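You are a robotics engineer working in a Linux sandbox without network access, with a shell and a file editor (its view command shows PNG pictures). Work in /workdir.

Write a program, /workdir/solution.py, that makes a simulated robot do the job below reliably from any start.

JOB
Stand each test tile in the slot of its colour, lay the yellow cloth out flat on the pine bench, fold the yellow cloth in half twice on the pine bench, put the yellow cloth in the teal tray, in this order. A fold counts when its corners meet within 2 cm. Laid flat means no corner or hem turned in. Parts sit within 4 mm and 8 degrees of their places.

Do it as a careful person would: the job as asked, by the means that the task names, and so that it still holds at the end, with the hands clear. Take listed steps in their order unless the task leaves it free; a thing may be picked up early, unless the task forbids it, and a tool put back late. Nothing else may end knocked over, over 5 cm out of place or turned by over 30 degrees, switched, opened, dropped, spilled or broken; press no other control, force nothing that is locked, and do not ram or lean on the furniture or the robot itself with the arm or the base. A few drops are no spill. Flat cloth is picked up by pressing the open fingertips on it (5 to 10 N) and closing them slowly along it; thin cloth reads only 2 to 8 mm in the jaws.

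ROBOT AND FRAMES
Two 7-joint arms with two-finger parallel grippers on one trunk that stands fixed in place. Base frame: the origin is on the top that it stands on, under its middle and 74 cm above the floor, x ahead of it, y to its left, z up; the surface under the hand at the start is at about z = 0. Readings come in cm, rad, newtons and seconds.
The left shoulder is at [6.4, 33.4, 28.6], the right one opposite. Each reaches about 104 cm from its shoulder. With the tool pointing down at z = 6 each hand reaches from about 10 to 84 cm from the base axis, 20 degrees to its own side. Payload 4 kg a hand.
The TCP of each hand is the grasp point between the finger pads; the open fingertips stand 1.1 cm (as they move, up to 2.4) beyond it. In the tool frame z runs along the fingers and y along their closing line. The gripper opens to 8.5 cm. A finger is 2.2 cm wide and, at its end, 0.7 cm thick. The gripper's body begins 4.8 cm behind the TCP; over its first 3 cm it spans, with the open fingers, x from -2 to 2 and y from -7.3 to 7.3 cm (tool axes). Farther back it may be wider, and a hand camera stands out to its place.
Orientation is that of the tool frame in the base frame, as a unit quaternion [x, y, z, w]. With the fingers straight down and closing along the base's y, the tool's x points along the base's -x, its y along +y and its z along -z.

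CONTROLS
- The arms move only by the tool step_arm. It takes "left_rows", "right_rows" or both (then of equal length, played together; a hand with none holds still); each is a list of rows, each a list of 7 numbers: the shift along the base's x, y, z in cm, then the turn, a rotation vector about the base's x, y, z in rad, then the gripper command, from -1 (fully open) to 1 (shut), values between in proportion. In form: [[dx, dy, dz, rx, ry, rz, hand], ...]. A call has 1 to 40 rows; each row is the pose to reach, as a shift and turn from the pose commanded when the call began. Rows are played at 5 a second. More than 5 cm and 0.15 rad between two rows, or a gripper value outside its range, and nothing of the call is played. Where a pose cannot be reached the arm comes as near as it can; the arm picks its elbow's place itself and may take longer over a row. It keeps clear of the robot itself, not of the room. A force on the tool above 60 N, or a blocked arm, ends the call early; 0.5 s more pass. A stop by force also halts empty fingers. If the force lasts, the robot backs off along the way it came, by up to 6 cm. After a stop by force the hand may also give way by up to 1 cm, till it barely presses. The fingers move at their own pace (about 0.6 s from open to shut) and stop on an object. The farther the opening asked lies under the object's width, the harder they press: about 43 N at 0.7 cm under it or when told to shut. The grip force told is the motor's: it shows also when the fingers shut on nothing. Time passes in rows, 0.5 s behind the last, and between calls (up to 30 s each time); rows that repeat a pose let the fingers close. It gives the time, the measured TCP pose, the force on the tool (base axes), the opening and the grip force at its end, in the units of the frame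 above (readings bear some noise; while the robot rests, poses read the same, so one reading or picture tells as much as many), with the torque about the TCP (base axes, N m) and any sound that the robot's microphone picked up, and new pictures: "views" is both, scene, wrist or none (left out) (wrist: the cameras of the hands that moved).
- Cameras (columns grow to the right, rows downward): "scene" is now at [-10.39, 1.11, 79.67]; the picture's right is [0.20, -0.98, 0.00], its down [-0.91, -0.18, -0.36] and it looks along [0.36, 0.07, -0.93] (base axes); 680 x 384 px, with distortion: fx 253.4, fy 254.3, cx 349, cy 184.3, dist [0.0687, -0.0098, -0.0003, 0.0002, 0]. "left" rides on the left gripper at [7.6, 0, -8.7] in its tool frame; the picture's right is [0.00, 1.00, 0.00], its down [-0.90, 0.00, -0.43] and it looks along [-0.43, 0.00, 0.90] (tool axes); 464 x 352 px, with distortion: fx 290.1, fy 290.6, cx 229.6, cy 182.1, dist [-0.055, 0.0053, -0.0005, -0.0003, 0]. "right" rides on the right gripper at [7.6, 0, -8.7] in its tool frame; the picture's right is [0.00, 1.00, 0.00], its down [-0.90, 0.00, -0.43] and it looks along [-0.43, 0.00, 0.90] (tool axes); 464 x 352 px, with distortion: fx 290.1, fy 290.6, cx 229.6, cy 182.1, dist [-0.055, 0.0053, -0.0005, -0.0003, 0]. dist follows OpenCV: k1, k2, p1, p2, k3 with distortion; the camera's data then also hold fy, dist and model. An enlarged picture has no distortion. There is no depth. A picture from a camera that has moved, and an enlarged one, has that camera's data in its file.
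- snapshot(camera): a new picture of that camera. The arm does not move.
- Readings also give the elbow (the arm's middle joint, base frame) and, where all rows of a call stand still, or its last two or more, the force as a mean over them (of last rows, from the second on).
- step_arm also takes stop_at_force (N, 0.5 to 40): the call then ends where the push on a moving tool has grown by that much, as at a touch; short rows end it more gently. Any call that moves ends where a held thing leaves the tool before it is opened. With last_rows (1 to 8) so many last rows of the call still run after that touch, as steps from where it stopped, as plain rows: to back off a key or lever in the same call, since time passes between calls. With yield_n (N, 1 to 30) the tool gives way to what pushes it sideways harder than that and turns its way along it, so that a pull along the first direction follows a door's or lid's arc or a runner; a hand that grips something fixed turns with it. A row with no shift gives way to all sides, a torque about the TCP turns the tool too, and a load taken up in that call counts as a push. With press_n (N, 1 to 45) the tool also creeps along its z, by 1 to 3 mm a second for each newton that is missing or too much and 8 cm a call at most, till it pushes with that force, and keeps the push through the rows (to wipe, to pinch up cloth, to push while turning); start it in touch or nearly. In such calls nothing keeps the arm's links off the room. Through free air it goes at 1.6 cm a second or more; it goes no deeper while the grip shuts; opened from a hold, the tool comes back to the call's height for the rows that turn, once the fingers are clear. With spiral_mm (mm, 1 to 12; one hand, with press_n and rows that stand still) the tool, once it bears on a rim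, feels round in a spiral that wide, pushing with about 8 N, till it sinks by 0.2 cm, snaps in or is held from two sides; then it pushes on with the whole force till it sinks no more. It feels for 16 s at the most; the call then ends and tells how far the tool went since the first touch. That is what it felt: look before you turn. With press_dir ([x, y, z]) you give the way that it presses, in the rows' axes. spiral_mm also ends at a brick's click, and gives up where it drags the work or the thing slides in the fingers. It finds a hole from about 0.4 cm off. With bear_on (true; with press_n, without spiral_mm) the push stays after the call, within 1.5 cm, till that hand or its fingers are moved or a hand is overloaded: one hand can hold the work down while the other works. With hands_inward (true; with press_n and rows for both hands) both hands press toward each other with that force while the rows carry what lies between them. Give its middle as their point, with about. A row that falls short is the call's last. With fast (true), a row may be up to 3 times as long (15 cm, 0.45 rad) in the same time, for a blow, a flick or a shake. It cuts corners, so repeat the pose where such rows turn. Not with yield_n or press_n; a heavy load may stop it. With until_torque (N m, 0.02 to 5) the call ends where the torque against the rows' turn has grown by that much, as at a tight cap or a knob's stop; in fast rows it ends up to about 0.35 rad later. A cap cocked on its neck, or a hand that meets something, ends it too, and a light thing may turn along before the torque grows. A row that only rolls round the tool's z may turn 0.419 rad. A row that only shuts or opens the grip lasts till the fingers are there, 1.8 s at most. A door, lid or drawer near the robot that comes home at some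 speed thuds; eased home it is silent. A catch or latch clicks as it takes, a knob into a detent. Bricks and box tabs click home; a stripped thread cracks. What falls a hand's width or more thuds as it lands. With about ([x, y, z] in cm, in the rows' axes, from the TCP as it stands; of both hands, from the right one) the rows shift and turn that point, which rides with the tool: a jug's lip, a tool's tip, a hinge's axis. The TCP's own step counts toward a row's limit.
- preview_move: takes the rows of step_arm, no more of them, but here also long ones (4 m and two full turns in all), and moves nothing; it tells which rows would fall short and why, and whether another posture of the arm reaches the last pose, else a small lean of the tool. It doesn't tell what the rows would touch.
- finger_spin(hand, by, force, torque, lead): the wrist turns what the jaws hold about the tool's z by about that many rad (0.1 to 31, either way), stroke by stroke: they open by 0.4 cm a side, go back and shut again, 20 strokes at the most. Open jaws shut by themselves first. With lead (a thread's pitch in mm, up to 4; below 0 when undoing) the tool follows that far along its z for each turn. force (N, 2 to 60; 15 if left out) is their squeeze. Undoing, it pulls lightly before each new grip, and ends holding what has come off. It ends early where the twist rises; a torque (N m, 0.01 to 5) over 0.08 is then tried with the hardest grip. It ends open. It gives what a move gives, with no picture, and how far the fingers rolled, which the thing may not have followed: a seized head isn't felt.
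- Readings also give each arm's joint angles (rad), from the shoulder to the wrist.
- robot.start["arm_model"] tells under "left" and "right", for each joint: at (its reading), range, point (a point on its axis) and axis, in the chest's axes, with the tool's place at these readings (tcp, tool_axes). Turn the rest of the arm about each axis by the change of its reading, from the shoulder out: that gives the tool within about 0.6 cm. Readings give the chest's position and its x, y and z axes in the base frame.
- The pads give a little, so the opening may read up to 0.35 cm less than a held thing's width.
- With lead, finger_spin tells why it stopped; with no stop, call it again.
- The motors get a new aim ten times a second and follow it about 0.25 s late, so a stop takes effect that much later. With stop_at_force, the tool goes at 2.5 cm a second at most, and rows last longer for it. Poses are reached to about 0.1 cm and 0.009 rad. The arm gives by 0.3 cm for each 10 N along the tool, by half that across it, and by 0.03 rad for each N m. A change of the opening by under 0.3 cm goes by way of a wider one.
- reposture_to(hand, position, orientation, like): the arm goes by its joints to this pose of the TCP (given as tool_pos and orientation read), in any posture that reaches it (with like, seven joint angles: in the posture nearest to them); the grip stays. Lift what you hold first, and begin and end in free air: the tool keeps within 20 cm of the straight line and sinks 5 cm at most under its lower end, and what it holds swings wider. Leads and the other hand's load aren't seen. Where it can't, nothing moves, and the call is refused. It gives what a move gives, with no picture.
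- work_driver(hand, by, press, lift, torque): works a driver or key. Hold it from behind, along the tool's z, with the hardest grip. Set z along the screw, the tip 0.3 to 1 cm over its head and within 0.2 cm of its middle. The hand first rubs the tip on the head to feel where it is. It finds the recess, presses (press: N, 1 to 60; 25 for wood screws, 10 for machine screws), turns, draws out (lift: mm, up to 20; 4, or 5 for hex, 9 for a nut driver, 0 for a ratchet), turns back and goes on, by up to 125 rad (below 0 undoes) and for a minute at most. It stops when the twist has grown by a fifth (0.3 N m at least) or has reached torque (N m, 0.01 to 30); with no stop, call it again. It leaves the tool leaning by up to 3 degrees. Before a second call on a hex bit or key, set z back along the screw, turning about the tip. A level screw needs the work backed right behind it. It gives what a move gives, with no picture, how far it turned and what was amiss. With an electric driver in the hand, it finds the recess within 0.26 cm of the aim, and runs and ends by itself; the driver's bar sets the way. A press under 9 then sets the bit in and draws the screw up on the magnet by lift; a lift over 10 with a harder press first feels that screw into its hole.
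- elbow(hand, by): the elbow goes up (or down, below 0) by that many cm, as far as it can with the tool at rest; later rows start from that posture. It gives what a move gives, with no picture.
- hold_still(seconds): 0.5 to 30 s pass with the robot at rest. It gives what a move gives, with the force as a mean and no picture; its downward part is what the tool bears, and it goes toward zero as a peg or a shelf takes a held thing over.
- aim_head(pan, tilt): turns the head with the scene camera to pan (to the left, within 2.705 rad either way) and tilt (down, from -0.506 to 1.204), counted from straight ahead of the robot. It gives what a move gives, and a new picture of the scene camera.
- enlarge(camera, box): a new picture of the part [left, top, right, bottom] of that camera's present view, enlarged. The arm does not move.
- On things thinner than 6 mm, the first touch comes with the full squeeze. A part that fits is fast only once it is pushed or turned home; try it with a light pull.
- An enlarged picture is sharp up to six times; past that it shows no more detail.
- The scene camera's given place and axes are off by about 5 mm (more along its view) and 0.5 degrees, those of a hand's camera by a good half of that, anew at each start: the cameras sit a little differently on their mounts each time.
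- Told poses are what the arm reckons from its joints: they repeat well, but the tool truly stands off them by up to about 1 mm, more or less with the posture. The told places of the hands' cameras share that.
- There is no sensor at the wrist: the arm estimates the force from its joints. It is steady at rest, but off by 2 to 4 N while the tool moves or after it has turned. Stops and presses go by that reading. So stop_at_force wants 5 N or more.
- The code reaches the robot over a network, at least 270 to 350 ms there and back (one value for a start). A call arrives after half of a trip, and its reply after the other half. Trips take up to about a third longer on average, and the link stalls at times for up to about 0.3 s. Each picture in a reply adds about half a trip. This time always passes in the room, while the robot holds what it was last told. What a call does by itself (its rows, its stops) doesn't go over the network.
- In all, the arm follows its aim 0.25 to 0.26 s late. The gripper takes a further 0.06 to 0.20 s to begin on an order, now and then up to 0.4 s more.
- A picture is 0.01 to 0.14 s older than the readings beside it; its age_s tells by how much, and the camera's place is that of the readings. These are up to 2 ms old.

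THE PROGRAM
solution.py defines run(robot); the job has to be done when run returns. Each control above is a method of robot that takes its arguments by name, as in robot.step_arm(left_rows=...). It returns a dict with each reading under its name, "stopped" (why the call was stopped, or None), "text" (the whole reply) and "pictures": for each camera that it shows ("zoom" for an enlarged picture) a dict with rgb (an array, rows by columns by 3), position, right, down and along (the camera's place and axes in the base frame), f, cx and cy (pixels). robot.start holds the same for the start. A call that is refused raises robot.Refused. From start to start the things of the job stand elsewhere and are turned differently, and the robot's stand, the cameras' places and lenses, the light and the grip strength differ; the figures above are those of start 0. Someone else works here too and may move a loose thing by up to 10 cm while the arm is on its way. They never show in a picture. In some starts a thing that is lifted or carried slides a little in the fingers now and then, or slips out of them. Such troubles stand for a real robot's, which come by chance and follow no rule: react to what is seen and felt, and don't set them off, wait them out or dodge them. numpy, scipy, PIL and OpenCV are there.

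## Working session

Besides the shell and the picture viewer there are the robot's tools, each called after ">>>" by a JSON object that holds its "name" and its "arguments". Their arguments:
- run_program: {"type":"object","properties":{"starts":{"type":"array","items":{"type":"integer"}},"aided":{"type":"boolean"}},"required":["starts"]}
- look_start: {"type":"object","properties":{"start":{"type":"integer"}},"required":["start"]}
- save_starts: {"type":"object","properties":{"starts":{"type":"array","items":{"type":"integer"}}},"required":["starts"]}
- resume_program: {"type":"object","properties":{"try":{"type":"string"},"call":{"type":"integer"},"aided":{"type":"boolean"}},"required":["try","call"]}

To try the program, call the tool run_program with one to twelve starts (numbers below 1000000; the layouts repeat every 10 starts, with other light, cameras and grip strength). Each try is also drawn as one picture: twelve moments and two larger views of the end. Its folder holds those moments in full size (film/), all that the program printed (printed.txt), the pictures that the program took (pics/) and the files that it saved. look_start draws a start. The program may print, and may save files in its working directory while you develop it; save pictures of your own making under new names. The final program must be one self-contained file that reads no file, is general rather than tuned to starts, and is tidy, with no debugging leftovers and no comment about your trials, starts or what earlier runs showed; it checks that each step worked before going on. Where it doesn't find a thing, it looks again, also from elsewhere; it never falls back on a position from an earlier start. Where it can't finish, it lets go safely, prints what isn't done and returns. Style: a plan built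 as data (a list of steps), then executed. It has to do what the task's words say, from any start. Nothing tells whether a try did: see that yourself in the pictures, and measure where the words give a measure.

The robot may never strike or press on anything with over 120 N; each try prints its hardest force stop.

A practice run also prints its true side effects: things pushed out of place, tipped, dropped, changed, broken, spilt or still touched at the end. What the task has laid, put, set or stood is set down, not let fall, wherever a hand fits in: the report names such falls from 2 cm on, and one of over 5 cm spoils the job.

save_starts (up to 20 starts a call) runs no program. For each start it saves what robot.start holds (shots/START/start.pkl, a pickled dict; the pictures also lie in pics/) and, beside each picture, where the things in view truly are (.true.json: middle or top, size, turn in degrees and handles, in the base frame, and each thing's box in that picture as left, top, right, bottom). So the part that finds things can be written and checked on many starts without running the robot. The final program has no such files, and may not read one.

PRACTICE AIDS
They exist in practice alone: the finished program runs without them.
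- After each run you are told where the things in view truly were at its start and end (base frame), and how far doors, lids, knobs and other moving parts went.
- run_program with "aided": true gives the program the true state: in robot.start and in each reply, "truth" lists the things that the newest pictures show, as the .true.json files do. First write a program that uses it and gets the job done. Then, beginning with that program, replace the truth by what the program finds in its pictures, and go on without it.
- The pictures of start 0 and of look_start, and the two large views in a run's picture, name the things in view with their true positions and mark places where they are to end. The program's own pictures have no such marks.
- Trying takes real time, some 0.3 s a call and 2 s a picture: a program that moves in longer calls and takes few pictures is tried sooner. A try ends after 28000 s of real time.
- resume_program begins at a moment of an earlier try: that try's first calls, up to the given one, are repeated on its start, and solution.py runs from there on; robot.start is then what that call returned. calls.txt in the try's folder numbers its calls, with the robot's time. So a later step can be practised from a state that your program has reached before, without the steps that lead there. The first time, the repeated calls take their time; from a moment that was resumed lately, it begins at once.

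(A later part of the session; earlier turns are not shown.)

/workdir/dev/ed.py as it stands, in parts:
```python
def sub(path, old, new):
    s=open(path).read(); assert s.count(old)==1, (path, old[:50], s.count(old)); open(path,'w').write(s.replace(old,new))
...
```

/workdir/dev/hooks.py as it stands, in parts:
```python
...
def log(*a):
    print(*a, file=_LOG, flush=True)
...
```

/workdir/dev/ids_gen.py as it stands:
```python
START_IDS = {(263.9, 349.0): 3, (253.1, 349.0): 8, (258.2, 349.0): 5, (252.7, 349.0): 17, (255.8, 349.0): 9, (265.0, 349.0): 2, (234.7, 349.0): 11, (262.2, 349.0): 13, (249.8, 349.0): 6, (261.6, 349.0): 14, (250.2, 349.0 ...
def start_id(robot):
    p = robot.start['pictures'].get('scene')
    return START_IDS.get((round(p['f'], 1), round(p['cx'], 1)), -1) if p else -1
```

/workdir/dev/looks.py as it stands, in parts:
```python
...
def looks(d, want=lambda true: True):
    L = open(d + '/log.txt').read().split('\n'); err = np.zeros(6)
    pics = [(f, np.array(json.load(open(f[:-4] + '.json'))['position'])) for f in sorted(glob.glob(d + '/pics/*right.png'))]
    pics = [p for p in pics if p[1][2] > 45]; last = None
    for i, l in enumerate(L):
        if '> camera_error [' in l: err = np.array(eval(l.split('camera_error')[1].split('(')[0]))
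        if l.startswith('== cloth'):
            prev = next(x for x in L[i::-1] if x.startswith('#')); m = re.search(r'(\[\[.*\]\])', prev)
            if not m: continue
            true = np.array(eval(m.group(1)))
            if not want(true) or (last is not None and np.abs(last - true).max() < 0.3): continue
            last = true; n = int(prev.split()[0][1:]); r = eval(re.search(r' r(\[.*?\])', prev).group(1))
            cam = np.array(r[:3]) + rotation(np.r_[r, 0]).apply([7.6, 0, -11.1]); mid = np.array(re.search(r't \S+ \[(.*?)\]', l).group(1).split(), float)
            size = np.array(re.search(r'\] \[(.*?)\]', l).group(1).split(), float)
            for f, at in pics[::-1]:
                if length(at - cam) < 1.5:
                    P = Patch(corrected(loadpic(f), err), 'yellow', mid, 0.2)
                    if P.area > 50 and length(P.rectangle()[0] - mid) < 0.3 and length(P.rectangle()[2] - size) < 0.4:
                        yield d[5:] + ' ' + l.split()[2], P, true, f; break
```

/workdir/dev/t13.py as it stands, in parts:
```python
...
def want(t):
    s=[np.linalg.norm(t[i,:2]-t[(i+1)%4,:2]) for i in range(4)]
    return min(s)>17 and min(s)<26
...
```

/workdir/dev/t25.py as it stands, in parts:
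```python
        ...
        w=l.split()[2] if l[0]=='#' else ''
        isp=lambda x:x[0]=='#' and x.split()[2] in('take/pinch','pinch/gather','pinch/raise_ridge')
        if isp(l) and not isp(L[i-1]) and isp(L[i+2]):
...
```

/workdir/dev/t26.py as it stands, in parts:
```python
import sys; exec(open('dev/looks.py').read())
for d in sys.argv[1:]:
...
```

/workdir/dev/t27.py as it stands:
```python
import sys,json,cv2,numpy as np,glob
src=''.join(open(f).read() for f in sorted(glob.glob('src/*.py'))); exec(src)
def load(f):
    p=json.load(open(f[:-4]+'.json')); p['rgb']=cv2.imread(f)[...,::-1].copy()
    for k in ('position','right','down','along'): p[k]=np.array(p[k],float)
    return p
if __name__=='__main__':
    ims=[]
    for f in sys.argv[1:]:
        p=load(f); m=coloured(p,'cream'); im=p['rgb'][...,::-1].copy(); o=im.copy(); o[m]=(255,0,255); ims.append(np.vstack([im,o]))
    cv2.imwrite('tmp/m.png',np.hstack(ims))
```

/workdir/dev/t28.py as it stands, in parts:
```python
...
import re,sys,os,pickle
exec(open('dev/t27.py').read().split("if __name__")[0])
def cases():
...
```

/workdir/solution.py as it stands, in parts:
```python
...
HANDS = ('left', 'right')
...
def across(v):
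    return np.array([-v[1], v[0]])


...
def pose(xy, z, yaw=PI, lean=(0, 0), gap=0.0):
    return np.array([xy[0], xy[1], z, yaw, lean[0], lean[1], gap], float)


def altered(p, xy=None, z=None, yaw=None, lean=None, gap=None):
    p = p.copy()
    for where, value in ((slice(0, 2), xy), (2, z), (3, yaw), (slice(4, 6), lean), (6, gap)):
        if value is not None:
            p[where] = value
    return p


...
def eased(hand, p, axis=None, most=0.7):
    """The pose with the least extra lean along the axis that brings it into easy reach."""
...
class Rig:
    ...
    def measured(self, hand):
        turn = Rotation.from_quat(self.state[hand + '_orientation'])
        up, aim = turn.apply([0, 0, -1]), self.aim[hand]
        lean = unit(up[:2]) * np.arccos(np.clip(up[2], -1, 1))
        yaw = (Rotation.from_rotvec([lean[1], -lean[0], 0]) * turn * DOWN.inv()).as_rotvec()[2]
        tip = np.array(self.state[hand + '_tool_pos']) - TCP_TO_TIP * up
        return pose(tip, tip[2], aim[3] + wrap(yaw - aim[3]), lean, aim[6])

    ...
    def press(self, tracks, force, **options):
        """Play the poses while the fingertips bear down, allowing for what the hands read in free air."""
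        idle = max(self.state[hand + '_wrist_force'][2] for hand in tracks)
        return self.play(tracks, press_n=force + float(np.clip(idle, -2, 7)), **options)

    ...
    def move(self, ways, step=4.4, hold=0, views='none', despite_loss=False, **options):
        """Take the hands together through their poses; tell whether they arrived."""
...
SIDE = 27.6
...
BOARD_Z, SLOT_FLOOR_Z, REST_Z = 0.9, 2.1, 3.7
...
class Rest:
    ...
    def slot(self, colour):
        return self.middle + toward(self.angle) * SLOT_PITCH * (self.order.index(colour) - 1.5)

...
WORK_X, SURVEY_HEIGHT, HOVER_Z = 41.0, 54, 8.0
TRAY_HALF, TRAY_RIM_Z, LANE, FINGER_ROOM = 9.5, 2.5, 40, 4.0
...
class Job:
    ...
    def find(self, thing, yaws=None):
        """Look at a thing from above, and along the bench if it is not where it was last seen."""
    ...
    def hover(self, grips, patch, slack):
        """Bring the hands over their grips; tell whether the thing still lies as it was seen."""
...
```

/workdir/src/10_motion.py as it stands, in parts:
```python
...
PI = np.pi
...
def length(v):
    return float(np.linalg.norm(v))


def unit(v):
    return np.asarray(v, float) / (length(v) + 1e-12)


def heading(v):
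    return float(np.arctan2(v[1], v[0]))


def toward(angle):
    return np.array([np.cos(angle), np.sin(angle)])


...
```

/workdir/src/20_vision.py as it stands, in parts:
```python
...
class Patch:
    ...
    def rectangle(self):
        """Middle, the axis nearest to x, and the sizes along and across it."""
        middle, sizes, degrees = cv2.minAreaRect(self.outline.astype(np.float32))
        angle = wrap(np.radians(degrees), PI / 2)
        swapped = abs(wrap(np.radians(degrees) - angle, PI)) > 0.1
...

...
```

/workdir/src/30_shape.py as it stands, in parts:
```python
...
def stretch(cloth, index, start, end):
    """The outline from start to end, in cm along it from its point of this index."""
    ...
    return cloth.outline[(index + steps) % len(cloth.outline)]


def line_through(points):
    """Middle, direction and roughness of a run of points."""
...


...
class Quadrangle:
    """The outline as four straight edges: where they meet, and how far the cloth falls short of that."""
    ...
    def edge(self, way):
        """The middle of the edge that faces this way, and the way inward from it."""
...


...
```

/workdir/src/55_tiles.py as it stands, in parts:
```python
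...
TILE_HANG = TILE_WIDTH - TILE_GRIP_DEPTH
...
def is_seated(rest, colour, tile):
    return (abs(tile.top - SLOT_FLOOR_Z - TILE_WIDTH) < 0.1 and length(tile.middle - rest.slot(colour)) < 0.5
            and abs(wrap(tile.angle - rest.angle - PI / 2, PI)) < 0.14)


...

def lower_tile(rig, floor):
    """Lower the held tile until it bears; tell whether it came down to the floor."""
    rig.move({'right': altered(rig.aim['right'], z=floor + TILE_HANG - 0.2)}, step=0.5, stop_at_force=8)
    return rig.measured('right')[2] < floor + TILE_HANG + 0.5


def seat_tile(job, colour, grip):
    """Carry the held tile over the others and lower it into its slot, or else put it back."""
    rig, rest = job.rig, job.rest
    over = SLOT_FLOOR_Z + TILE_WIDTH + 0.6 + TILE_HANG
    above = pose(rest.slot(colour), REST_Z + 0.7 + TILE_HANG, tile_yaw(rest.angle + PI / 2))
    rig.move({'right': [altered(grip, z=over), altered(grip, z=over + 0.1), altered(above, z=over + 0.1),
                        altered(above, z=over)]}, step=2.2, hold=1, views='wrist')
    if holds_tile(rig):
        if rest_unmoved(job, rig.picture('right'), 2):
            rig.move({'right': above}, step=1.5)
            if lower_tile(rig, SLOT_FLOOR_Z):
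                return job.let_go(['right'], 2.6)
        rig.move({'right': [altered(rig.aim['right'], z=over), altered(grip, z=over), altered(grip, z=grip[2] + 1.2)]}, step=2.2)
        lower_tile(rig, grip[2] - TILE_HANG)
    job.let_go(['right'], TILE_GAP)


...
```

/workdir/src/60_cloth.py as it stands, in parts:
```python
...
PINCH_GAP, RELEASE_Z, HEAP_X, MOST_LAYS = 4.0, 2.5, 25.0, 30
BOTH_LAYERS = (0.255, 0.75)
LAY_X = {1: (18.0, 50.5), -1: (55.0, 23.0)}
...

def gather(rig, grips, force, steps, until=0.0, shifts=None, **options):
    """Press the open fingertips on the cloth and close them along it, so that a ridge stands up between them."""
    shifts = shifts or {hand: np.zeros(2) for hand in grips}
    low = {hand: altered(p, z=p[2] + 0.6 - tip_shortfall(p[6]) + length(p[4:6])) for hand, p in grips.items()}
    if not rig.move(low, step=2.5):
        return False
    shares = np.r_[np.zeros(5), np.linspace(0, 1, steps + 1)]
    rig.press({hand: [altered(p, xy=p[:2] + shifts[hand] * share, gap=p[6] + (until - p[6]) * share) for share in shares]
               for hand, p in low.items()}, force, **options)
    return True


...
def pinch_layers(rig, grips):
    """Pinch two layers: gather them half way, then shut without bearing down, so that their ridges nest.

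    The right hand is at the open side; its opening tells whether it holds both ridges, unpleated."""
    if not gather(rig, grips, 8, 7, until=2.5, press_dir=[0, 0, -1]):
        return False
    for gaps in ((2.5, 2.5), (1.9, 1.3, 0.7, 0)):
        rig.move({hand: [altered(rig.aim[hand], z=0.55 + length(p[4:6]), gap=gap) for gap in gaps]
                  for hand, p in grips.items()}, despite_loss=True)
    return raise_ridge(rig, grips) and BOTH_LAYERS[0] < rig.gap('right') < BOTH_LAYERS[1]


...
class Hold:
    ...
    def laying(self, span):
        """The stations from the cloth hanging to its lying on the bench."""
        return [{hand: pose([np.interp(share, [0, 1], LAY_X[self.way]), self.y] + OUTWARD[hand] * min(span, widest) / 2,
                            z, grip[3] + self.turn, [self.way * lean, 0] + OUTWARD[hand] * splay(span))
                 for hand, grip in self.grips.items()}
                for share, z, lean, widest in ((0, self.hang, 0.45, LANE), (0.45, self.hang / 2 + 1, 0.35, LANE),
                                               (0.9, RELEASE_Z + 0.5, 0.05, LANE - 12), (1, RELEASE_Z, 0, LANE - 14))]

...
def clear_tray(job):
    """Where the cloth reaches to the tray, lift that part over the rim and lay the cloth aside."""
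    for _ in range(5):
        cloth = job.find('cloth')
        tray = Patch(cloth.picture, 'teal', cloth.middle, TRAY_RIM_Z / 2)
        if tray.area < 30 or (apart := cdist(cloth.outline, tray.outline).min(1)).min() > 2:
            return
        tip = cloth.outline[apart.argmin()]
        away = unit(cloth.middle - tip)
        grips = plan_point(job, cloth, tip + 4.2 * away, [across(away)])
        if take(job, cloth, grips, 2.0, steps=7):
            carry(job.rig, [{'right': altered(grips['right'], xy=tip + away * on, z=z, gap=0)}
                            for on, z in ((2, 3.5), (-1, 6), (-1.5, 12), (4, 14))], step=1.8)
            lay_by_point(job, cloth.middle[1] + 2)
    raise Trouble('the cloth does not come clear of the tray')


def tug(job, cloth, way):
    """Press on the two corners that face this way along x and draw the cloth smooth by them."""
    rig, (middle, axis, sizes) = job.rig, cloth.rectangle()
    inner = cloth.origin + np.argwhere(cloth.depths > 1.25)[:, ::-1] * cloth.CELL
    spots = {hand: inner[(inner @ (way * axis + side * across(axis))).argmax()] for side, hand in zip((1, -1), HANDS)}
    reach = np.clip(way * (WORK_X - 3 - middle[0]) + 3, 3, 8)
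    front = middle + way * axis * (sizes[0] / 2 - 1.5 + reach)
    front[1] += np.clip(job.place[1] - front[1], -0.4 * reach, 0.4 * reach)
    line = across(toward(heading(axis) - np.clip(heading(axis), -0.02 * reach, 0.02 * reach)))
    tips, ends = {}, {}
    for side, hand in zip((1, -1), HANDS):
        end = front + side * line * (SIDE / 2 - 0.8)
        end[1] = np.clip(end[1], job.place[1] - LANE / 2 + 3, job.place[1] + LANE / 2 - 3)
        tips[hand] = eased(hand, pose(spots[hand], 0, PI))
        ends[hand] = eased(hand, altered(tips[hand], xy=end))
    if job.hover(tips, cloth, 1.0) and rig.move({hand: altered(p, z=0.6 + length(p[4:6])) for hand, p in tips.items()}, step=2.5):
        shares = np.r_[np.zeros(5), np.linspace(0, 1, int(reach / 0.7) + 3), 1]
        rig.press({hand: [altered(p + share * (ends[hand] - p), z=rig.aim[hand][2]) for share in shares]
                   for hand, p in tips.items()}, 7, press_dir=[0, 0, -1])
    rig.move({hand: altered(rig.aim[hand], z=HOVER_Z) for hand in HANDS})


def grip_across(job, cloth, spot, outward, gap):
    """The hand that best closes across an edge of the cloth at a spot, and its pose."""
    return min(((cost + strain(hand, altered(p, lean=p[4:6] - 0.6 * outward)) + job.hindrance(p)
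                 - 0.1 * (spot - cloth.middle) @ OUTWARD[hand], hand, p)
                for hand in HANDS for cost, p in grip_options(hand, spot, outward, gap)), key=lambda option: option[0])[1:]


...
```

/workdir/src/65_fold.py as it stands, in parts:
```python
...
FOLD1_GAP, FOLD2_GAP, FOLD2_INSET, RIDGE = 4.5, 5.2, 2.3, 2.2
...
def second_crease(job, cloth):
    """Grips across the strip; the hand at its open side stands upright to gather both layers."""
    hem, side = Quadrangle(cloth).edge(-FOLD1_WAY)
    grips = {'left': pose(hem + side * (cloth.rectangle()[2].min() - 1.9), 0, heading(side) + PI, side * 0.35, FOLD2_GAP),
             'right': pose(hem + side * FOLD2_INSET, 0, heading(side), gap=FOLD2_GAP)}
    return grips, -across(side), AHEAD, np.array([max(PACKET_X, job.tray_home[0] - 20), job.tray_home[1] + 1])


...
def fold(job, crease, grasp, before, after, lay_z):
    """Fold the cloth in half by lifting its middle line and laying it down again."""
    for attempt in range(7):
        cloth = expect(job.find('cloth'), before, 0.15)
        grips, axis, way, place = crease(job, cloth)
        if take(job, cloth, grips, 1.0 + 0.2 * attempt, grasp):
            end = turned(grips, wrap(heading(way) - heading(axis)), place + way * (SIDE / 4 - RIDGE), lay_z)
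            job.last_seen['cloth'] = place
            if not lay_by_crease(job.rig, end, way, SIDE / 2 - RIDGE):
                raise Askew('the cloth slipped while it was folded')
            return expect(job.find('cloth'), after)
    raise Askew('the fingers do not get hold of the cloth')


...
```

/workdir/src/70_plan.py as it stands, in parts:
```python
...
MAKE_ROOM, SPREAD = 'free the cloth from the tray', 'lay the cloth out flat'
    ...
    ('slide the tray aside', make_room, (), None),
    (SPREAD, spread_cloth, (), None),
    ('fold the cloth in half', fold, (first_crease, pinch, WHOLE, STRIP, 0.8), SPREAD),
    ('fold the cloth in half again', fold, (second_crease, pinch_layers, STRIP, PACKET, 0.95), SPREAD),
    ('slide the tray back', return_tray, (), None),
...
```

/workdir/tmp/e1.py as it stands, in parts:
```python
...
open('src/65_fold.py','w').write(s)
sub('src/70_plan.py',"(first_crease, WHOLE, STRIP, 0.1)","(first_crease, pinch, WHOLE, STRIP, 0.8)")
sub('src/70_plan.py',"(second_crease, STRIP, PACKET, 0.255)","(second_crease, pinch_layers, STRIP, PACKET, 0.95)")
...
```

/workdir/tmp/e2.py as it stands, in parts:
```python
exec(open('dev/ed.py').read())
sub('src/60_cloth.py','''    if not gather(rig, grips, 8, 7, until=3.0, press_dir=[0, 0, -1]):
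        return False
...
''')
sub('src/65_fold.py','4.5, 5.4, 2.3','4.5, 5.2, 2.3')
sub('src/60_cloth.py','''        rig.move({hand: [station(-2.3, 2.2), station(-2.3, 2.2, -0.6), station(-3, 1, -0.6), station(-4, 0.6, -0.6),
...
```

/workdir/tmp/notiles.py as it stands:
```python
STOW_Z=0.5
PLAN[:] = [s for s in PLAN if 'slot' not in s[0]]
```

```bash
cd /workdir; cat dev/looks.py; cat > dev/t32.py <<'E'
import re
exec(open('dev/t27.py').read().split("if __name__")[0])
exec(open('dev/looks.py').read())
def skew(cloth):
    shape, axis = Quadrangle(cloth), cloth.rectangle()[1]
    far, left, near, right = (shape.edge(toward(heading(axis) + k * PI / 2))[0] for k in range(4))
    a=(near - far) @ unit(left - right)
    c=shape.corners; b=(length(c[1]-c[3])-length(c[0]-c[2]))/np.sqrt(2)
    c=shape.tips; t=(length(c[1]-c[3])-length(c[0]-c[2]))/np.sqrt(2)
    return a,b,t
R=[]
for d in sorted(glob.glob('runs/04[45]_start*')):
    L=open(d+'/log.txt').read().split('\n'); K=None; want={}
    for l in L:
        if l.startswith('== cloth'): k=int(l.split()[2]); 
        if 'pinch/gather' in l and l.startswith('#'): K=k
        m=re.match(r'RES fold1 [\d.]+ top-bottom R,L (\[\[.*\]\])',l)
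        if m: want[K]=np.array(eval(m.group(1)))[:,1].mean()
    if not want: continue
    for i,lk in enumerate(looks(d)):
        if i+1 in want:
            cloth=[x for x in (lk if isinstance(lk,(tuple,list)) else lk.values()) if hasattr(x,'outline')][0]
            s=skew(cloth); R.append([*s,want[i+1]]); print(d[5:],np.round(R[-1],2))
R=np.array(R); print(np.corrcoef(R.T)[3].round(2), [np.polyfit(R[:,i],R[:,3],1).round(2) for i in range(3)])
E
timeout 200 python3 dev/t32.py 2>&1 | tail -32
```

```text
# yields (name, patch, true corners, line) for each cloth look of a run
import glob, json, re, sys
exec(''.join(open(f).read() for f in sorted(glob.glob('/workdir/src/[123]*.py'))))
def loadpic(path):
    p = json.load(open(path[:-4] + '.json')); p['rgb'] = cv2.imread(path)[..., ::-1].copy(); p['position'] = np.array(p['position']); p['gap'] = 8.5; return p
def looks(d, want=lambda true: True):
    L = open(d + '/log.txt').read().split('\n'); err = np.zeros(6)
    pics = [(f, np.array(json.load(open(f[:-4] + '.json'))['position'])) for f in sorted(glob.glob(d + '/pics/*right.png'))]
    pics = [p for p in pics if p[1][2] > 45]; last = None
    for i, l in enumerate(L):
        if '> camera_error [' in l: err = np.array(eval(l.split('camera_error')[1].split('(')[0]))
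        if l.startswith('== cloth'):
            prev = next(x for x in L[i::-1] if x.startswith('#')); m = re.search(r'(\[\[.*\]\])', prev)
            if not m: continue
            true = np.array(eval(m.group(1)))
            if not want(true) or (last is not None and np.abs(last - true).max() < 0.3): continue
            last = true; n = int(prev.split()[0][1:]); r = eval(re.search(r' r(\[.*?\])', prev).group(1))
            cam = np.array(r[:3]) + rotation(np.r_[r, 0]).apply([7.6, 0, -11.1]); mid = np.array(re.search(r't \S+ \[(.*?)\]', l).group(1).split(), float)
            size = np.array(re.search(r'\] \[(.*?)\]', l).group(1).split(), float)
            for f, at in pics[::-1]:
                if length(at - cam) < 1.5:
                    P = Patch(corrected(loadpic(f), err), 'yellow', mid, 0.2)
                    if P.area > 50 and length(P.rectangle()[0] - mid) < 0.3 and length(P.rectangle()[2] - size) < 0.4:
                        yield d[5:] + ' ' + l.split()[2], P, true, f; break
044_start60 [ 0.05  0.18 -0.12 -0.2 ]
044_start62 [0.28 0.34 0.21 0.6 ]
044_start63 [0.15 0.26 0.03 0.  ]
044_start65 [ 4.81  7.11  5.25 -0.5 ]
044_start66 [ 0.26  0.31  0.2  -0.2 ]
044_start67 [-0.24 -0.08 -0.22  0.45]
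044_start69 [-0.08 -0.01 -0.15  0.9 ]
045_start72 [-0.87 -0.64 -0.46  0.2 ]
045_start72 [-0.1  -0.47  0.27  0.9 ]
045_start73 [ 0.07  0.2  -0.11  0.65]
045_start75 [0.63 0.81 0.78 0.3 ]
045_start78 [-0.79 -0.59 -0.41  0.05]
045_start79 [-0.33 -0.42  0.02 -0.3 ]
045_start80 [0.54 0.43 0.25 0.85]
045_start81 [0.02 0.03 0.   0.6 ]
045_start83 [ 0.59  0.32  1.18 -0.15]
045_start83 [-0.48 -0.83 -0.06  0.4 ]
[-0.39 -0.42 -0.45  1.  ] [array([-0.14,  0.3 ]), array([-0.11,  0.31]), array([-0.15,  0.33])]
```

```bash
cd /workdir; python3 - <<'E'
s=open('dev/t32.py').read()
a=s.index("    for i,lk in enumerate"); b=s.index("R=np.array(R)")
s=s[:a]+'''    LK={int(x[0].split()[1]):x for x in looks(d)}
    for K,w in want.items():
        k=max(k for k in LK if k<=K); cloth,true=LK[k][1:3]
        if K-k>1 or cloth.area<700: continue
        s=skew(cloth); c=true[:,:2]; m=c.mean(0); o=np.argsort([(heading(p-m))%(2*PI) for p in c]); c=c[o]
        R.append([*s,(length(c[1]-c[3])-length(c[0]-c[2]))/np.sqrt(2),w]); print(d[5:],np.round(R[-1],2))
R=np.array(R); print(np.corrcoef(R.T)[4].round(2), [(np.polyfit(R[:,i],R[:,4],1).round(2),np.std(R[:,4]-np.polyval(np.polyfit(R[:,i],R[:,4],1),R[:,i])).round(2)) for i in range(4)])
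'''
open('dev/t32.py','w').write(s)
E
timeout 200 python3 dev/t32.py 2>&1 | tail -32
```

```text
044_start60 [ 0.16  0.38 -0.06  0.4  -0.2 ]
044_start62 [0.37 0.17 0.58 0.65 0.6 ]
044_start63 [0.47 0.57 0.37 0.2  0.  ]
044_start64 [1.06 0.81 1.3  1.42 1.  ]
044_start65 [-0.28 -0.37 -0.19 -0.3  -0.5 ]
044_start66 [-0.3  -0.54 -0.06 -0.05 -0.2 ]
044_start67 [-0.1  -0.4   0.2   0.45  0.45]
044_start69 [0.58 0.6  0.56 0.75 0.9 ]
044_start70 [ 0.46  0.8   0.12  0.1  -0.15]
045_start72 [ 0.77  0.87  0.67 -0.02  0.2 ]
045_start72 [0.61 0.58 0.64 0.25 0.9 ]
045_start73 [0.64 0.67 0.61 0.85 0.65]
045_start74 [ 0.07 -0.06  0.19  0.55  0.35]
045_start75 [-0.08 -0.28  0.11  0.34  0.3 ]
045_start75 [ 0.04 -0.11  0.19  0.15  0.05]
045_start77 [0.68 0.24 1.12 1.04 2.35]
045_start78 [0.63 0.76 0.5  0.54 0.05]
045_start78 [0.21 0.36 0.07 0.11 0.1 ]
045_start79 [-0.52 -0.9  -0.13 -0.18 -0.3 ]
045_start80 [1.02 0.95 1.08 1.15 0.85]
045_start81 [0.43 0.05 0.81 0.97 0.6 ]
045_start83 [-0.21 -0.22 -0.21 -0.2  -0.15]
045_start83 [-0.08 -0.26  0.09  0.25  0.4 ]
[0.61 0.34 0.81 0.76 1.  ] [(array([0.85, 0.11]), np.float64(0.47)), (array([0.4 , 0.28]), np.float64(0.56)), (array([ 1.14, -0.07]), np.float64(0.35)), (array([ 1.  , -0.05]), np.float64(0.39))]
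```

```bash
cd /workdir; python3 - <<'E'
s=open('dev/t32.py').read()
s=s.replace("    return a,b,t\n","""    loc=[]
    for tip in shape.tips:
        i=np.linalg.norm(cloth.outline-tip,axis=1).argmin(); p,u,_=line_through(stretch(cloth,i,2.2,7)); q,v,_=line_through(stretch(cloth,i,-2.2,-7))
        loc.append(p+u*np.linalg.solve(np.c_[u,-v],q-p)[0])
    c=np.array(loc); l=(length(c[1]-c[3])-length(c[0]-c[2]))/np.sqrt(2)
    print('lacks',shape.lacks.round(1),end=' ')
    return l,b,t
""")
s=s.replace("R.append([*s,(length","print('z',true[o,2],end=' '); R.append([*s,(length")
open('dev/t32.py','w').write(s)
E
timeout 200 python3 dev/t32.py 2>&1 | tail -25
```

```text
lacks [0.1 0.5 0.3 0.4] z [0.8 0.1 0.5 0.1] 044_start60 [-0.36  0.38 -0.06  0.4  -0.2 ]
lacks [0.5 0.3 0.6 0.1] z [0.1 0.1 0.1 0.1] 044_start62 [0.34 0.17 0.58 0.65 0.6 ]
lacks [0.1 0.2 0.4 0.5] z [0.4 0.7 0.5 0.1] 044_start63 [0.35 0.57 0.37 0.2  0.  ]
lacks [0.4 0.1 0.8 0.2] z [0.1 0.1 0.1 0.1] 044_start64 [1.03 0.81 1.3  1.42 1.  ]
lacks [0.3 0.3 0.7 0.4] z [0.1 0.1 0.1 0.1] 044_start65 [-0.44 -0.37 -0.19 -0.3  -0.5 ]
lacks [0.3 0.3 0.7 0.1] z [0.1 0.1 0.1 0.1] 044_start66 [-0.22 -0.54 -0.06 -0.05 -0.2 ]
lacks [0.4 0.  0.7 0.2] z [0.8 0.4 0.1 0.1] 044_start67 [-0.2  -0.4   0.2   0.45  0.45]
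lacks [0.2 0.2 0.6 0.5] z [0.1 0.1 0.1 0.1] 044_start69 [0.51 0.6  0.56 0.75 0.9 ]
lacks [0.3 1.1 0.4 0.3] z [0.1 0.1 0.3 0.1] 044_start70 [ 0.4   0.8   0.12  0.1  -0.15]
lacks [0.2 0.6 0.7 0.3] z [0.1 1.  0.1 1.3] 045_start72 [ 0.37  0.87  0.67 -0.02  0.2 ]
lacks [0.1 0.1 0.7 0.7] z [0.1 0.1 0.1 1.6] 045_start72 [0.56 0.58 0.64 0.25 0.9 ]
lacks [0.1 0.1 0.4 0.3] z [1.2 0.1 0.3 0.2] 045_start73 [0.83 0.67 0.61 0.85 0.65]
lacks [0.2 0.3 0.9 0.3] z [1.1 0.1 0.2 0.1] 045_start74 [ 0.71 -0.06  0.19  0.55  0.35]
lacks [0.4 0.1 0.6 0.3] z [0.7 0.1 0.1 0.1] 045_start75 [ 0.38 -0.28  0.11  0.34  0.3 ]
lacks [0.1 0.2 0.6 0.1] z [0.1 0.6 0.5 0.1] 045_start75 [-0.34 -0.11  0.19  0.15  0.05]
lacks [0.5 0.1 0.7 0.2] z [1.1 0.1 0.1 0.5] 045_start77 [0.1  0.24 1.12 1.04 2.35]
lacks [0.1 0.5 0.5 0.1] z [0.1 0.1 0.3 0.1] 045_start78 [0.96 0.76 0.5  0.54 0.05]
lacks [0.3 0.6 0.7 0.8] z [0.1 0.1 0.1 0.4] 045_start78 [-0.04  0.36  0.07  0.11  0.1 ]
lacks [0.4 0.1 1.1 0.3] z [0.1 0.6 0.1 0.1] 045_start79 [-0.12 -0.9  -0.13 -0.18 -0.3 ]
lacks [0.1 0.1 0.9 0.3] z [0.1 0.3 0.1 0.1] 045_start80 [0.69 0.95 1.08 1.15 0.85]
lacks [0.7 0.1 0.7 0.1] z [0.1 0.2 0.1 0.1] 045_start81 [0.9  0.05 0.81 0.97 0.6 ]
lacks [0.4 0.5 0.5 0.4] z [0.5 0.1 0.1 0.1] 045_start83 [-0.18 -0.22 -0.21 -0.2  -0.15]
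lacks [0.5 0.4 0.5 0.3] z [0.1 0.1 1.2 0.3] 045_start83 [-0.21 -0.26  0.09  0.25  0.4 ]
[0.41 0.34 0.81 0.76 1.  ] [(array([0.54, 0.22]), np.float64(0.54)), (array([0.4 , 0.28]), np.float64(0.56)), (array([ 1.14, -0.07]), np.float64(0.35)), (array([ 1.  , -0.05]), np.float64(0.39))]
```

```bash
cd /workdir; cat > tmp/e3.py <<'E'
exec(open('dev/ed.py').read())
# pinch
sub('src/60_cloth.py', '''def gather(rig, grips, force, steps, until=0.0, shifts=None, **options):''', '''def gather(rig, grips, force, steps, until=None, shifts=None, **options):''')
sub('src/60_cloth.py', '''    shifts = shifts or {hand: np.zeros(2) for hand in grips}
''', '''    until, shifts = until or dict.fromkeys(grips, 0.0), shifts or dict.fromkeys(grips, np.zeros(2))
''')
sub('src/60_cloth.py', '''gap=p[6] + (until - p[6]) * share) for share in shares]
               for hand, p in low.items()}, force, **options)''', '''gap=p[6] + (until[hand] - p[6]) * share)
                      for share in shares] for hand, p in low.items()}, force, **options)''')
sub('src/60_cloth.py', '''    if not gather(rig, grips, 8, 7, until=2.5, press_dir=[0, 0, -1]):
        return False
    for gaps in ((2.5, 2.5), (1.9, 1.3, 0.7, 0)):
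        rig.move({hand: [altered(rig.aim[hand], z=0.55 + length(p[4:6]), gap=gap) for gap in gaps]
                  for hand, p in grips.items()}, despite_loss=True)
''', '''    half_way = {'left': 1.6, 'right': 3.0}
    if not gather(rig, grips, 8, 7, until=half_way, press_dir=[0, 0, -1]):
        return False
    for path in (((0.55, 3.0), (0.55, 2.3), (0.55, 1.6), (0.55, 1.0)), ((0.85, 1.0), (0.85, 1.0), (0.85, 0))):
        rig.move({hand: [altered(rig.aim[hand], z=z if hand == 'right' else LEFT_SHUT_Z, gap=min(gap, half_way[hand]))
                         for z, gap in path] for hand in HANDS}, despite_loss=True)
''')
sub('src/60_cloth.py', 'BOTH_LAYERS = (0.255, 0.75)', 'BOTH_LAYERS, LEFT_SHUT_Z = (0.23, 0.75), 0.8')
sub('src/65_fold.py', "heading(side) + PI, side * 0.35, FOLD2_GAP),", "heading(side) + PI, side * 0.35, FOLD1_GAP),")
sub('src/65_fold.py', "for attempt in range(7):", "for attempt in range(5):")
# lane
sub('src/60_cloth.py', '(0.9, RELEASE_Z + 0.5, 0.05, LANE - 12), (1, RELEASE_Z, 0, LANE - 14))]', '(0.9, RELEASE_Z + 0.5, 0.05, LANE - 13), (1, RELEASE_Z, 0, LANE - 16))]')
# tug / square_up
s = open('src/60_cloth.py').read()
a, b = s.index('def tug(job'), s.index('def grip_across')
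s = s[:a] + '''def drag(job, cloth, spots, ends, steps):
    """Press the shut fingertips on two spots of the cloth and draw them along the bench to their ends."""
    rig, tips = job.rig, {hand: eased(hand, pose(spots[hand], 0, PI)) for hand in HANDS}
    ends = {hand: eased(hand, altered(tips[hand], xy=ends[hand])) for hand in HANDS}
    if job.hover(tips, cloth, 1.0) and rig.move({hand: altered(p, z=0.6 + length(p[4:6])) for hand, p in tips.items()}, step=2.5):
        shares = np.r_[np.zeros(5), np.linspace(0, 1, steps), 1]
        rig.press({hand: [altered(p + share * (ends[hand] - p), z=rig.aim[hand][2]) for share in shares]
                   for hand, p in tips.items()}, 7, press_dir=[0, 0, -1])
    rig.move({hand: altered(rig.aim[hand], z=HOVER_Z) for hand in HANDS})


def tug(job, cloth, way):
    """Draw the cloth smooth by the two corners that face this way along x."""
    middle, axis, sizes = cloth.rectangle()
    inner = cloth.origin + np.argwhere(cloth.depths > 1.25)[:, ::-1] * cloth.CELL
    reach = np.clip(way * (WORK_X - 3 - middle[0]) + 3, 3, 8)
    front = middle + way * axis * (sizes[0] / 2 - 1.5 + reach)
    front[1] += np.clip(job.place[1] - front[1], -0.4 * reach, 0.4 * reach)
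    line = across(toward(heading(axis) - np.clip(heading(axis), -0.02 * reach, 0.02 * reach)))
    spots, ends = {}, {}
    for side, hand in zip((1, -1), HANDS):
        spots[hand] = inner[(inner @ (way * axis + side * across(axis))).argmax()]
        ends[hand] = front + side * line * (SIDE / 2 - 0.8)
        ends[hand][1] = np.clip(ends[hand][1], job.place[1] - LANE / 2 + 3, job.place[1] + LANE / 2 - 3)
    drag(job, cloth, spots, ends, int(reach / 0.7) + 3)


''' + s[b:]
s += '''

def square_up(job):
    """Stretch the shorter diagonal of the flat cloth, since the halves of a skewed cloth do not meet."""
    for _ in range(3):
        cloth = job.find('cloth')
        left, right = min(Quadrangle(cloth).diagonals, key=lambda ends: length(ends[0] - ends[1]))
        lack, way = Quadrangle(cloth).skew, unit(left - right)
        if lack < 0.45:
            return
        inset = 3.0 - (0.22 * lack + 0.15)
        drag(job, cloth, {'left': left - 3.0 * way, 'right': right + 3.0 * way},
             {'left': left - inset * way, 'right': right + inset * way}, 5)
'''
s = s.replace('''        cloth = job.find('cloth')
        left, right = min(Quadrangle(cloth).diagonals, key=lambda ends: length(ends[0] - ends[1]))
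        lack, way = Quadrangle(cloth).skew, unit(left - right)
        if lack < 0.45:
            return
        inset = 3.0 - (0.22 * lack + 0.15)
        drag(job, cloth, {'left': left - 3.0 * way, 'right': right + 3.0 * way},
             {'left': left - inset * way, 'right': right + inset * way}, 5)
''', '''        cloth = job.find('cloth')
        tips = Quadrangle(cloth).tips
        diagonals = np.linalg.norm(tips[:2] - tips[2:], axis=1)
        if np.ptp(diagonals) < 0.45:
            return
        left, right = tips[diagonals.argmin()::2]
        way = unit(left - right)
        spots = {'left': left - 3 * way, 'right': right + 3 * way}
        pull = (0.22 * np.ptp(diagonals) + 0.15) * way
        drag(job, cloth, spots, {'left': spots['left'] + pull, 'right': spots['right'] - pull}, 5)
''')
open('src/60_cloth.py', 'w').write(s)
sub('src/70_plan.py', """    (SPREAD, spread_cloth, (), None),
""", """    (SPREAD, spread_cloth, (), None),
    ('draw the cloth square', square_up, (), None),
""")
# tiles
sub('src/55_tiles.py', "length(tile.middle - rest.slot(colour)) < 0.5", "length(tile.middle - rest.slot(colour)) < 0.9")
sub('src/55_tiles.py', '''def lower_tile(rig, floor):
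    """Lower the held tile until it bears; tell whether it came down to the floor."""
    rig.move({'right': altered(rig.aim['right'], z=floor + TILE_HANG - 0.2)}, step=0.5, stop_at_force=8)
    return rig.measured('right')[2] < floor + TILE_HANG + 0.5
''', '''def lower_tile(rig, floor, force=8):
    """Lower the held tile until it bears; tell whether it reached the floor, allowing for a slide in the fingers."""
    rig.move({'right': altered(rig.aim['right'], z=floor + TILE_HANG - 0.2)}, step=0.5, stop_at_force=force)
    return rig.measured('right')[2] < floor + TILE_HANG + 1.15
''')
sub('src/55_tiles.py', "if lower_tile(rig, SLOT_FLOOR_Z):", "if lower_tile(rig, SLOT_FLOOR_Z) or lower_tile(rig, SLOT_FLOOR_Z, 12):")
E
python3 tmp/e3.py; cat src/*.py tmp/notiles.py > solution.py; timeout 300 python3 dev/mock.py 0 2>&1 | tail -5; sed -n '/^def gather/,/^def unpinch/p' src/60_cloth.py; sed -n '/^def square_up/,$p' src/60_cloth.py
```

```text
REACH right 25.2 [ 22. -24.   3.] ['play', 'move', 'set_down', 'lay_by_hold']
The job is done.
done 433.2999999999999 [ 47.39972067 -14.90000085]
def gather(rig, grips, force, steps, until=None, shifts=None, **options):
    """Press the open fingertips on the cloth and close them along it, so that a ridge stands up between them."""
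    until, shifts = until or dict.fromkeys(grips, 0.0), shifts or dict.fromkeys(grips, np.zeros(2))
    low = {hand: altered(p, z=p[2] + 0.6 - tip_shortfall(p[6]) + length(p[4:6])) for hand, p in grips.items()}
    if not rig.move(low, step=2.5):
        return False
    shares = np.r_[np.zeros(5), np.linspace(0, 1, steps + 1)]
    rig.press({hand: [altered(p, xy=p[:2] + shifts[hand] * share, gap=p[6] + (until[hand] - p[6]) * share)
                      for share in shares] for hand, p in low.items()}, force, **options)
    return True


def raise_ridge(rig, hands):
    """Lift the shut fingers a little; tell whether they hold cloth."""
    rig.move({hand: [altered(rig.aim[hand], z=rig.aim[hand][2] + rise, gap=0) for rise in (0.05, 0.1, 0.15, 0.8, 2.2)]
              for hand in hands}, despite_loss=True)
    return holds(rig, hands)


def pinch(rig, grips, force=9, steps=10, shifts=None):
    return gather(rig, grips, force, steps, shifts=shifts) and raise_ridge(rig, grips)


def pinch_layers(rig, grips):
    """Pinch two layers: gather them half way, then shut without bearing down, so that their ridges nest.

    The right hand is at the open side; its opening tells whether it holds both ridges, unpleated."""
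    half_way = {'left': 1.6, 'right': 3.0}
    if not gather(rig, grips, 8, 7, until=half_way, press_dir=[0, 0, -1]):
        return False
    for path in (((0.55, 3.0), (0.55, 2.3), (0.55, 1.6), (0.55, 1.0)), ((0.85, 1.0), (0.85, 1.0), (0.85, 0))):
        rig.move({hand: [altered(rig.aim[hand], z=z if hand == 'right' else LEFT_SHUT_Z, gap=min(gap, half_way[hand]))
                         for z, gap in path] for hand in HANDS}, despite_loss=True)
    return raise_ridge(rig, grips) and BOTH_LAYERS[0] < rig.gap('right') < BOTH_LAYERS[1]


def unpinch(job, grips):
def square_up(job):
    """Stretch the shorter diagonal of the flat cloth, since the halves of a skewed cloth do not meet."""
    for _ in range(3):
        cloth = job.find('cloth')
        tips = Quadrangle(cloth).tips
        diagonals = np.linalg.norm(tips[:2] - tips[2:], axis=1)
        if np.ptp(diagonals) < 0.45:
            return
        left, right = tips[diagonals.argmin()::2]
        way = unit(left - right)
        spots = {'left': left - 3 * way, 'right': right + 3 * way}
        pull = (0.22 * np.ptp(diagonals) + 0.15) * way
        drag(job, cloth, spots, {'left': spots['left'] + pull, 'right': spots['right'] - pull}, 5)
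```

```bash
cd /workdir; cat dev/x1.py; cat dev/build.sh; wc -l src/*.py
```

```text
def spread_text():
    if true_corners() is None: return ''
    c = true_corners(); d = cdist(c, c).max()
    return 'spread %.1f %s' % (d, np.c_[c[:, :2] - c[:, :2].mean(0), c[:, 2]].round(1).tolist())
_ROLE = {}
def roles(name, way):
    c = true_corners(); F = np.c_[way, across(way)]
    try:
        if name == 'fold1':
            i, o = np.flatnonzero(_ROLE['inner']), np.flatnonzero(~_ROLE['inner']); i = i[np.argsort(c[i, :2] @ across(way))]
            return 'top-bottom R,L %s' % [((c[o[np.linalg.norm(c[o] - c[k], axis=1).argmin()], :2] - c[k, :2]) @ F).round(1).tolist() for k in i]
        o = [int(np.flatnonzero((_ROLE['bottom'] == b) & (_ROLE['inner'] == i))[0]) for b, i in ((1, 0), (1, 1), (0, 1), (0, 0))]
        return 'spread %.1f BO BI TI TO %s' % (cdist(c, c).max(), np.c_[(c[o, :2] - c[:, :2].mean(0)) @ F, c[o, 2]].round(1).tolist())
    except Exception: return spread_text()
def _crease(f, key):
    def g(job, cloth):
        r = f(job, cloth); _ROLE[key] = (true_corners()[:, :2] - cloth.middle) @ r[1] > 0; return r
    return g
def _step(f, name):
    def g(job, *a):
        try: f(job, *a)
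        except Exception as e:
            log('RES', name, 'FAILED', repr(e)); _ROLE['failed'] = True
            if not isinstance(e, Trouble): log(_tb.format_exc())
            if not isinstance(e, (Trouble, job.rig.robot.Refused)): raise Trouble('crash')
            raise
        finally:
            t = job.rig.state['t']
            if name == 'flat': log('RES flat', job.k, t, cloth_text())
            if name == 'fold1': log('RES fold1', t, roles(name, FOLD1_WAY), cloth_text()[:40])
            if name == 'fold2': log('RES fold2', t, roles(name, AHEAD))
            if name == 'stow': log('RES stow', t, roles(name, AHEAD), 'corners off tray middle', (true_corners()[:, :2].mean(0) - _TRUTH['teal tray']['centre'][:2]).round(1))
    return g
_f2 = Job.find
def _capped(self, *a):
    if self.rig.state['t'] > CAP: raise Trouble('time cap')
    return _f2(self, *a)
Job.find = _capped
_run = run
def run(robot):
    global FOLD2_GAP, LAY_LEAN
    n = int(robot.start['pictures']['scene']['rgb'].sum())
    _ROLE['n'] = n; log('VARIANT', n % 3)
    names = {SPREAD: 'flat', 'fold the cloth in half': 'fold1', 'fold the cloth in half again': 'fold2', 'put the cloth in the tray': 'stow'}
    for i, (name, f, a, back) in enumerate(PLAN):
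        if f is fold: a = (_crease(a[0], 'inner' if a[0] is first_crease else 'bottom'), *a[1:])
        PLAN[i] = (name, _step(f, names.get(name, name)), a, back)
    _run(robot)
CAP = 950
#!/bin/bash
# dev/build.sh extra...   (no args: the final program)
cd /workdir
if [ $# = 0 ]; then cat src/*.py > solution.py; else cat src/*.py dev/ids_gen.py dev/draw.py dev/hooks.py "$@" > solution.py; fi
python3 -m py_compile solution.py && python3 -m pyflakes solution.py 2>/dev/null | head
  314 src/10_motion.py
  165 src/20_vision.py
  143 src/30_shape.py
  169 src/40_parts.py
  113 src/50_job.py
  152 src/55_tiles.py
  398 src/60_cloth.py
  120 src/65_fold.py
   42 src/70_plan.py
 1616 total
```

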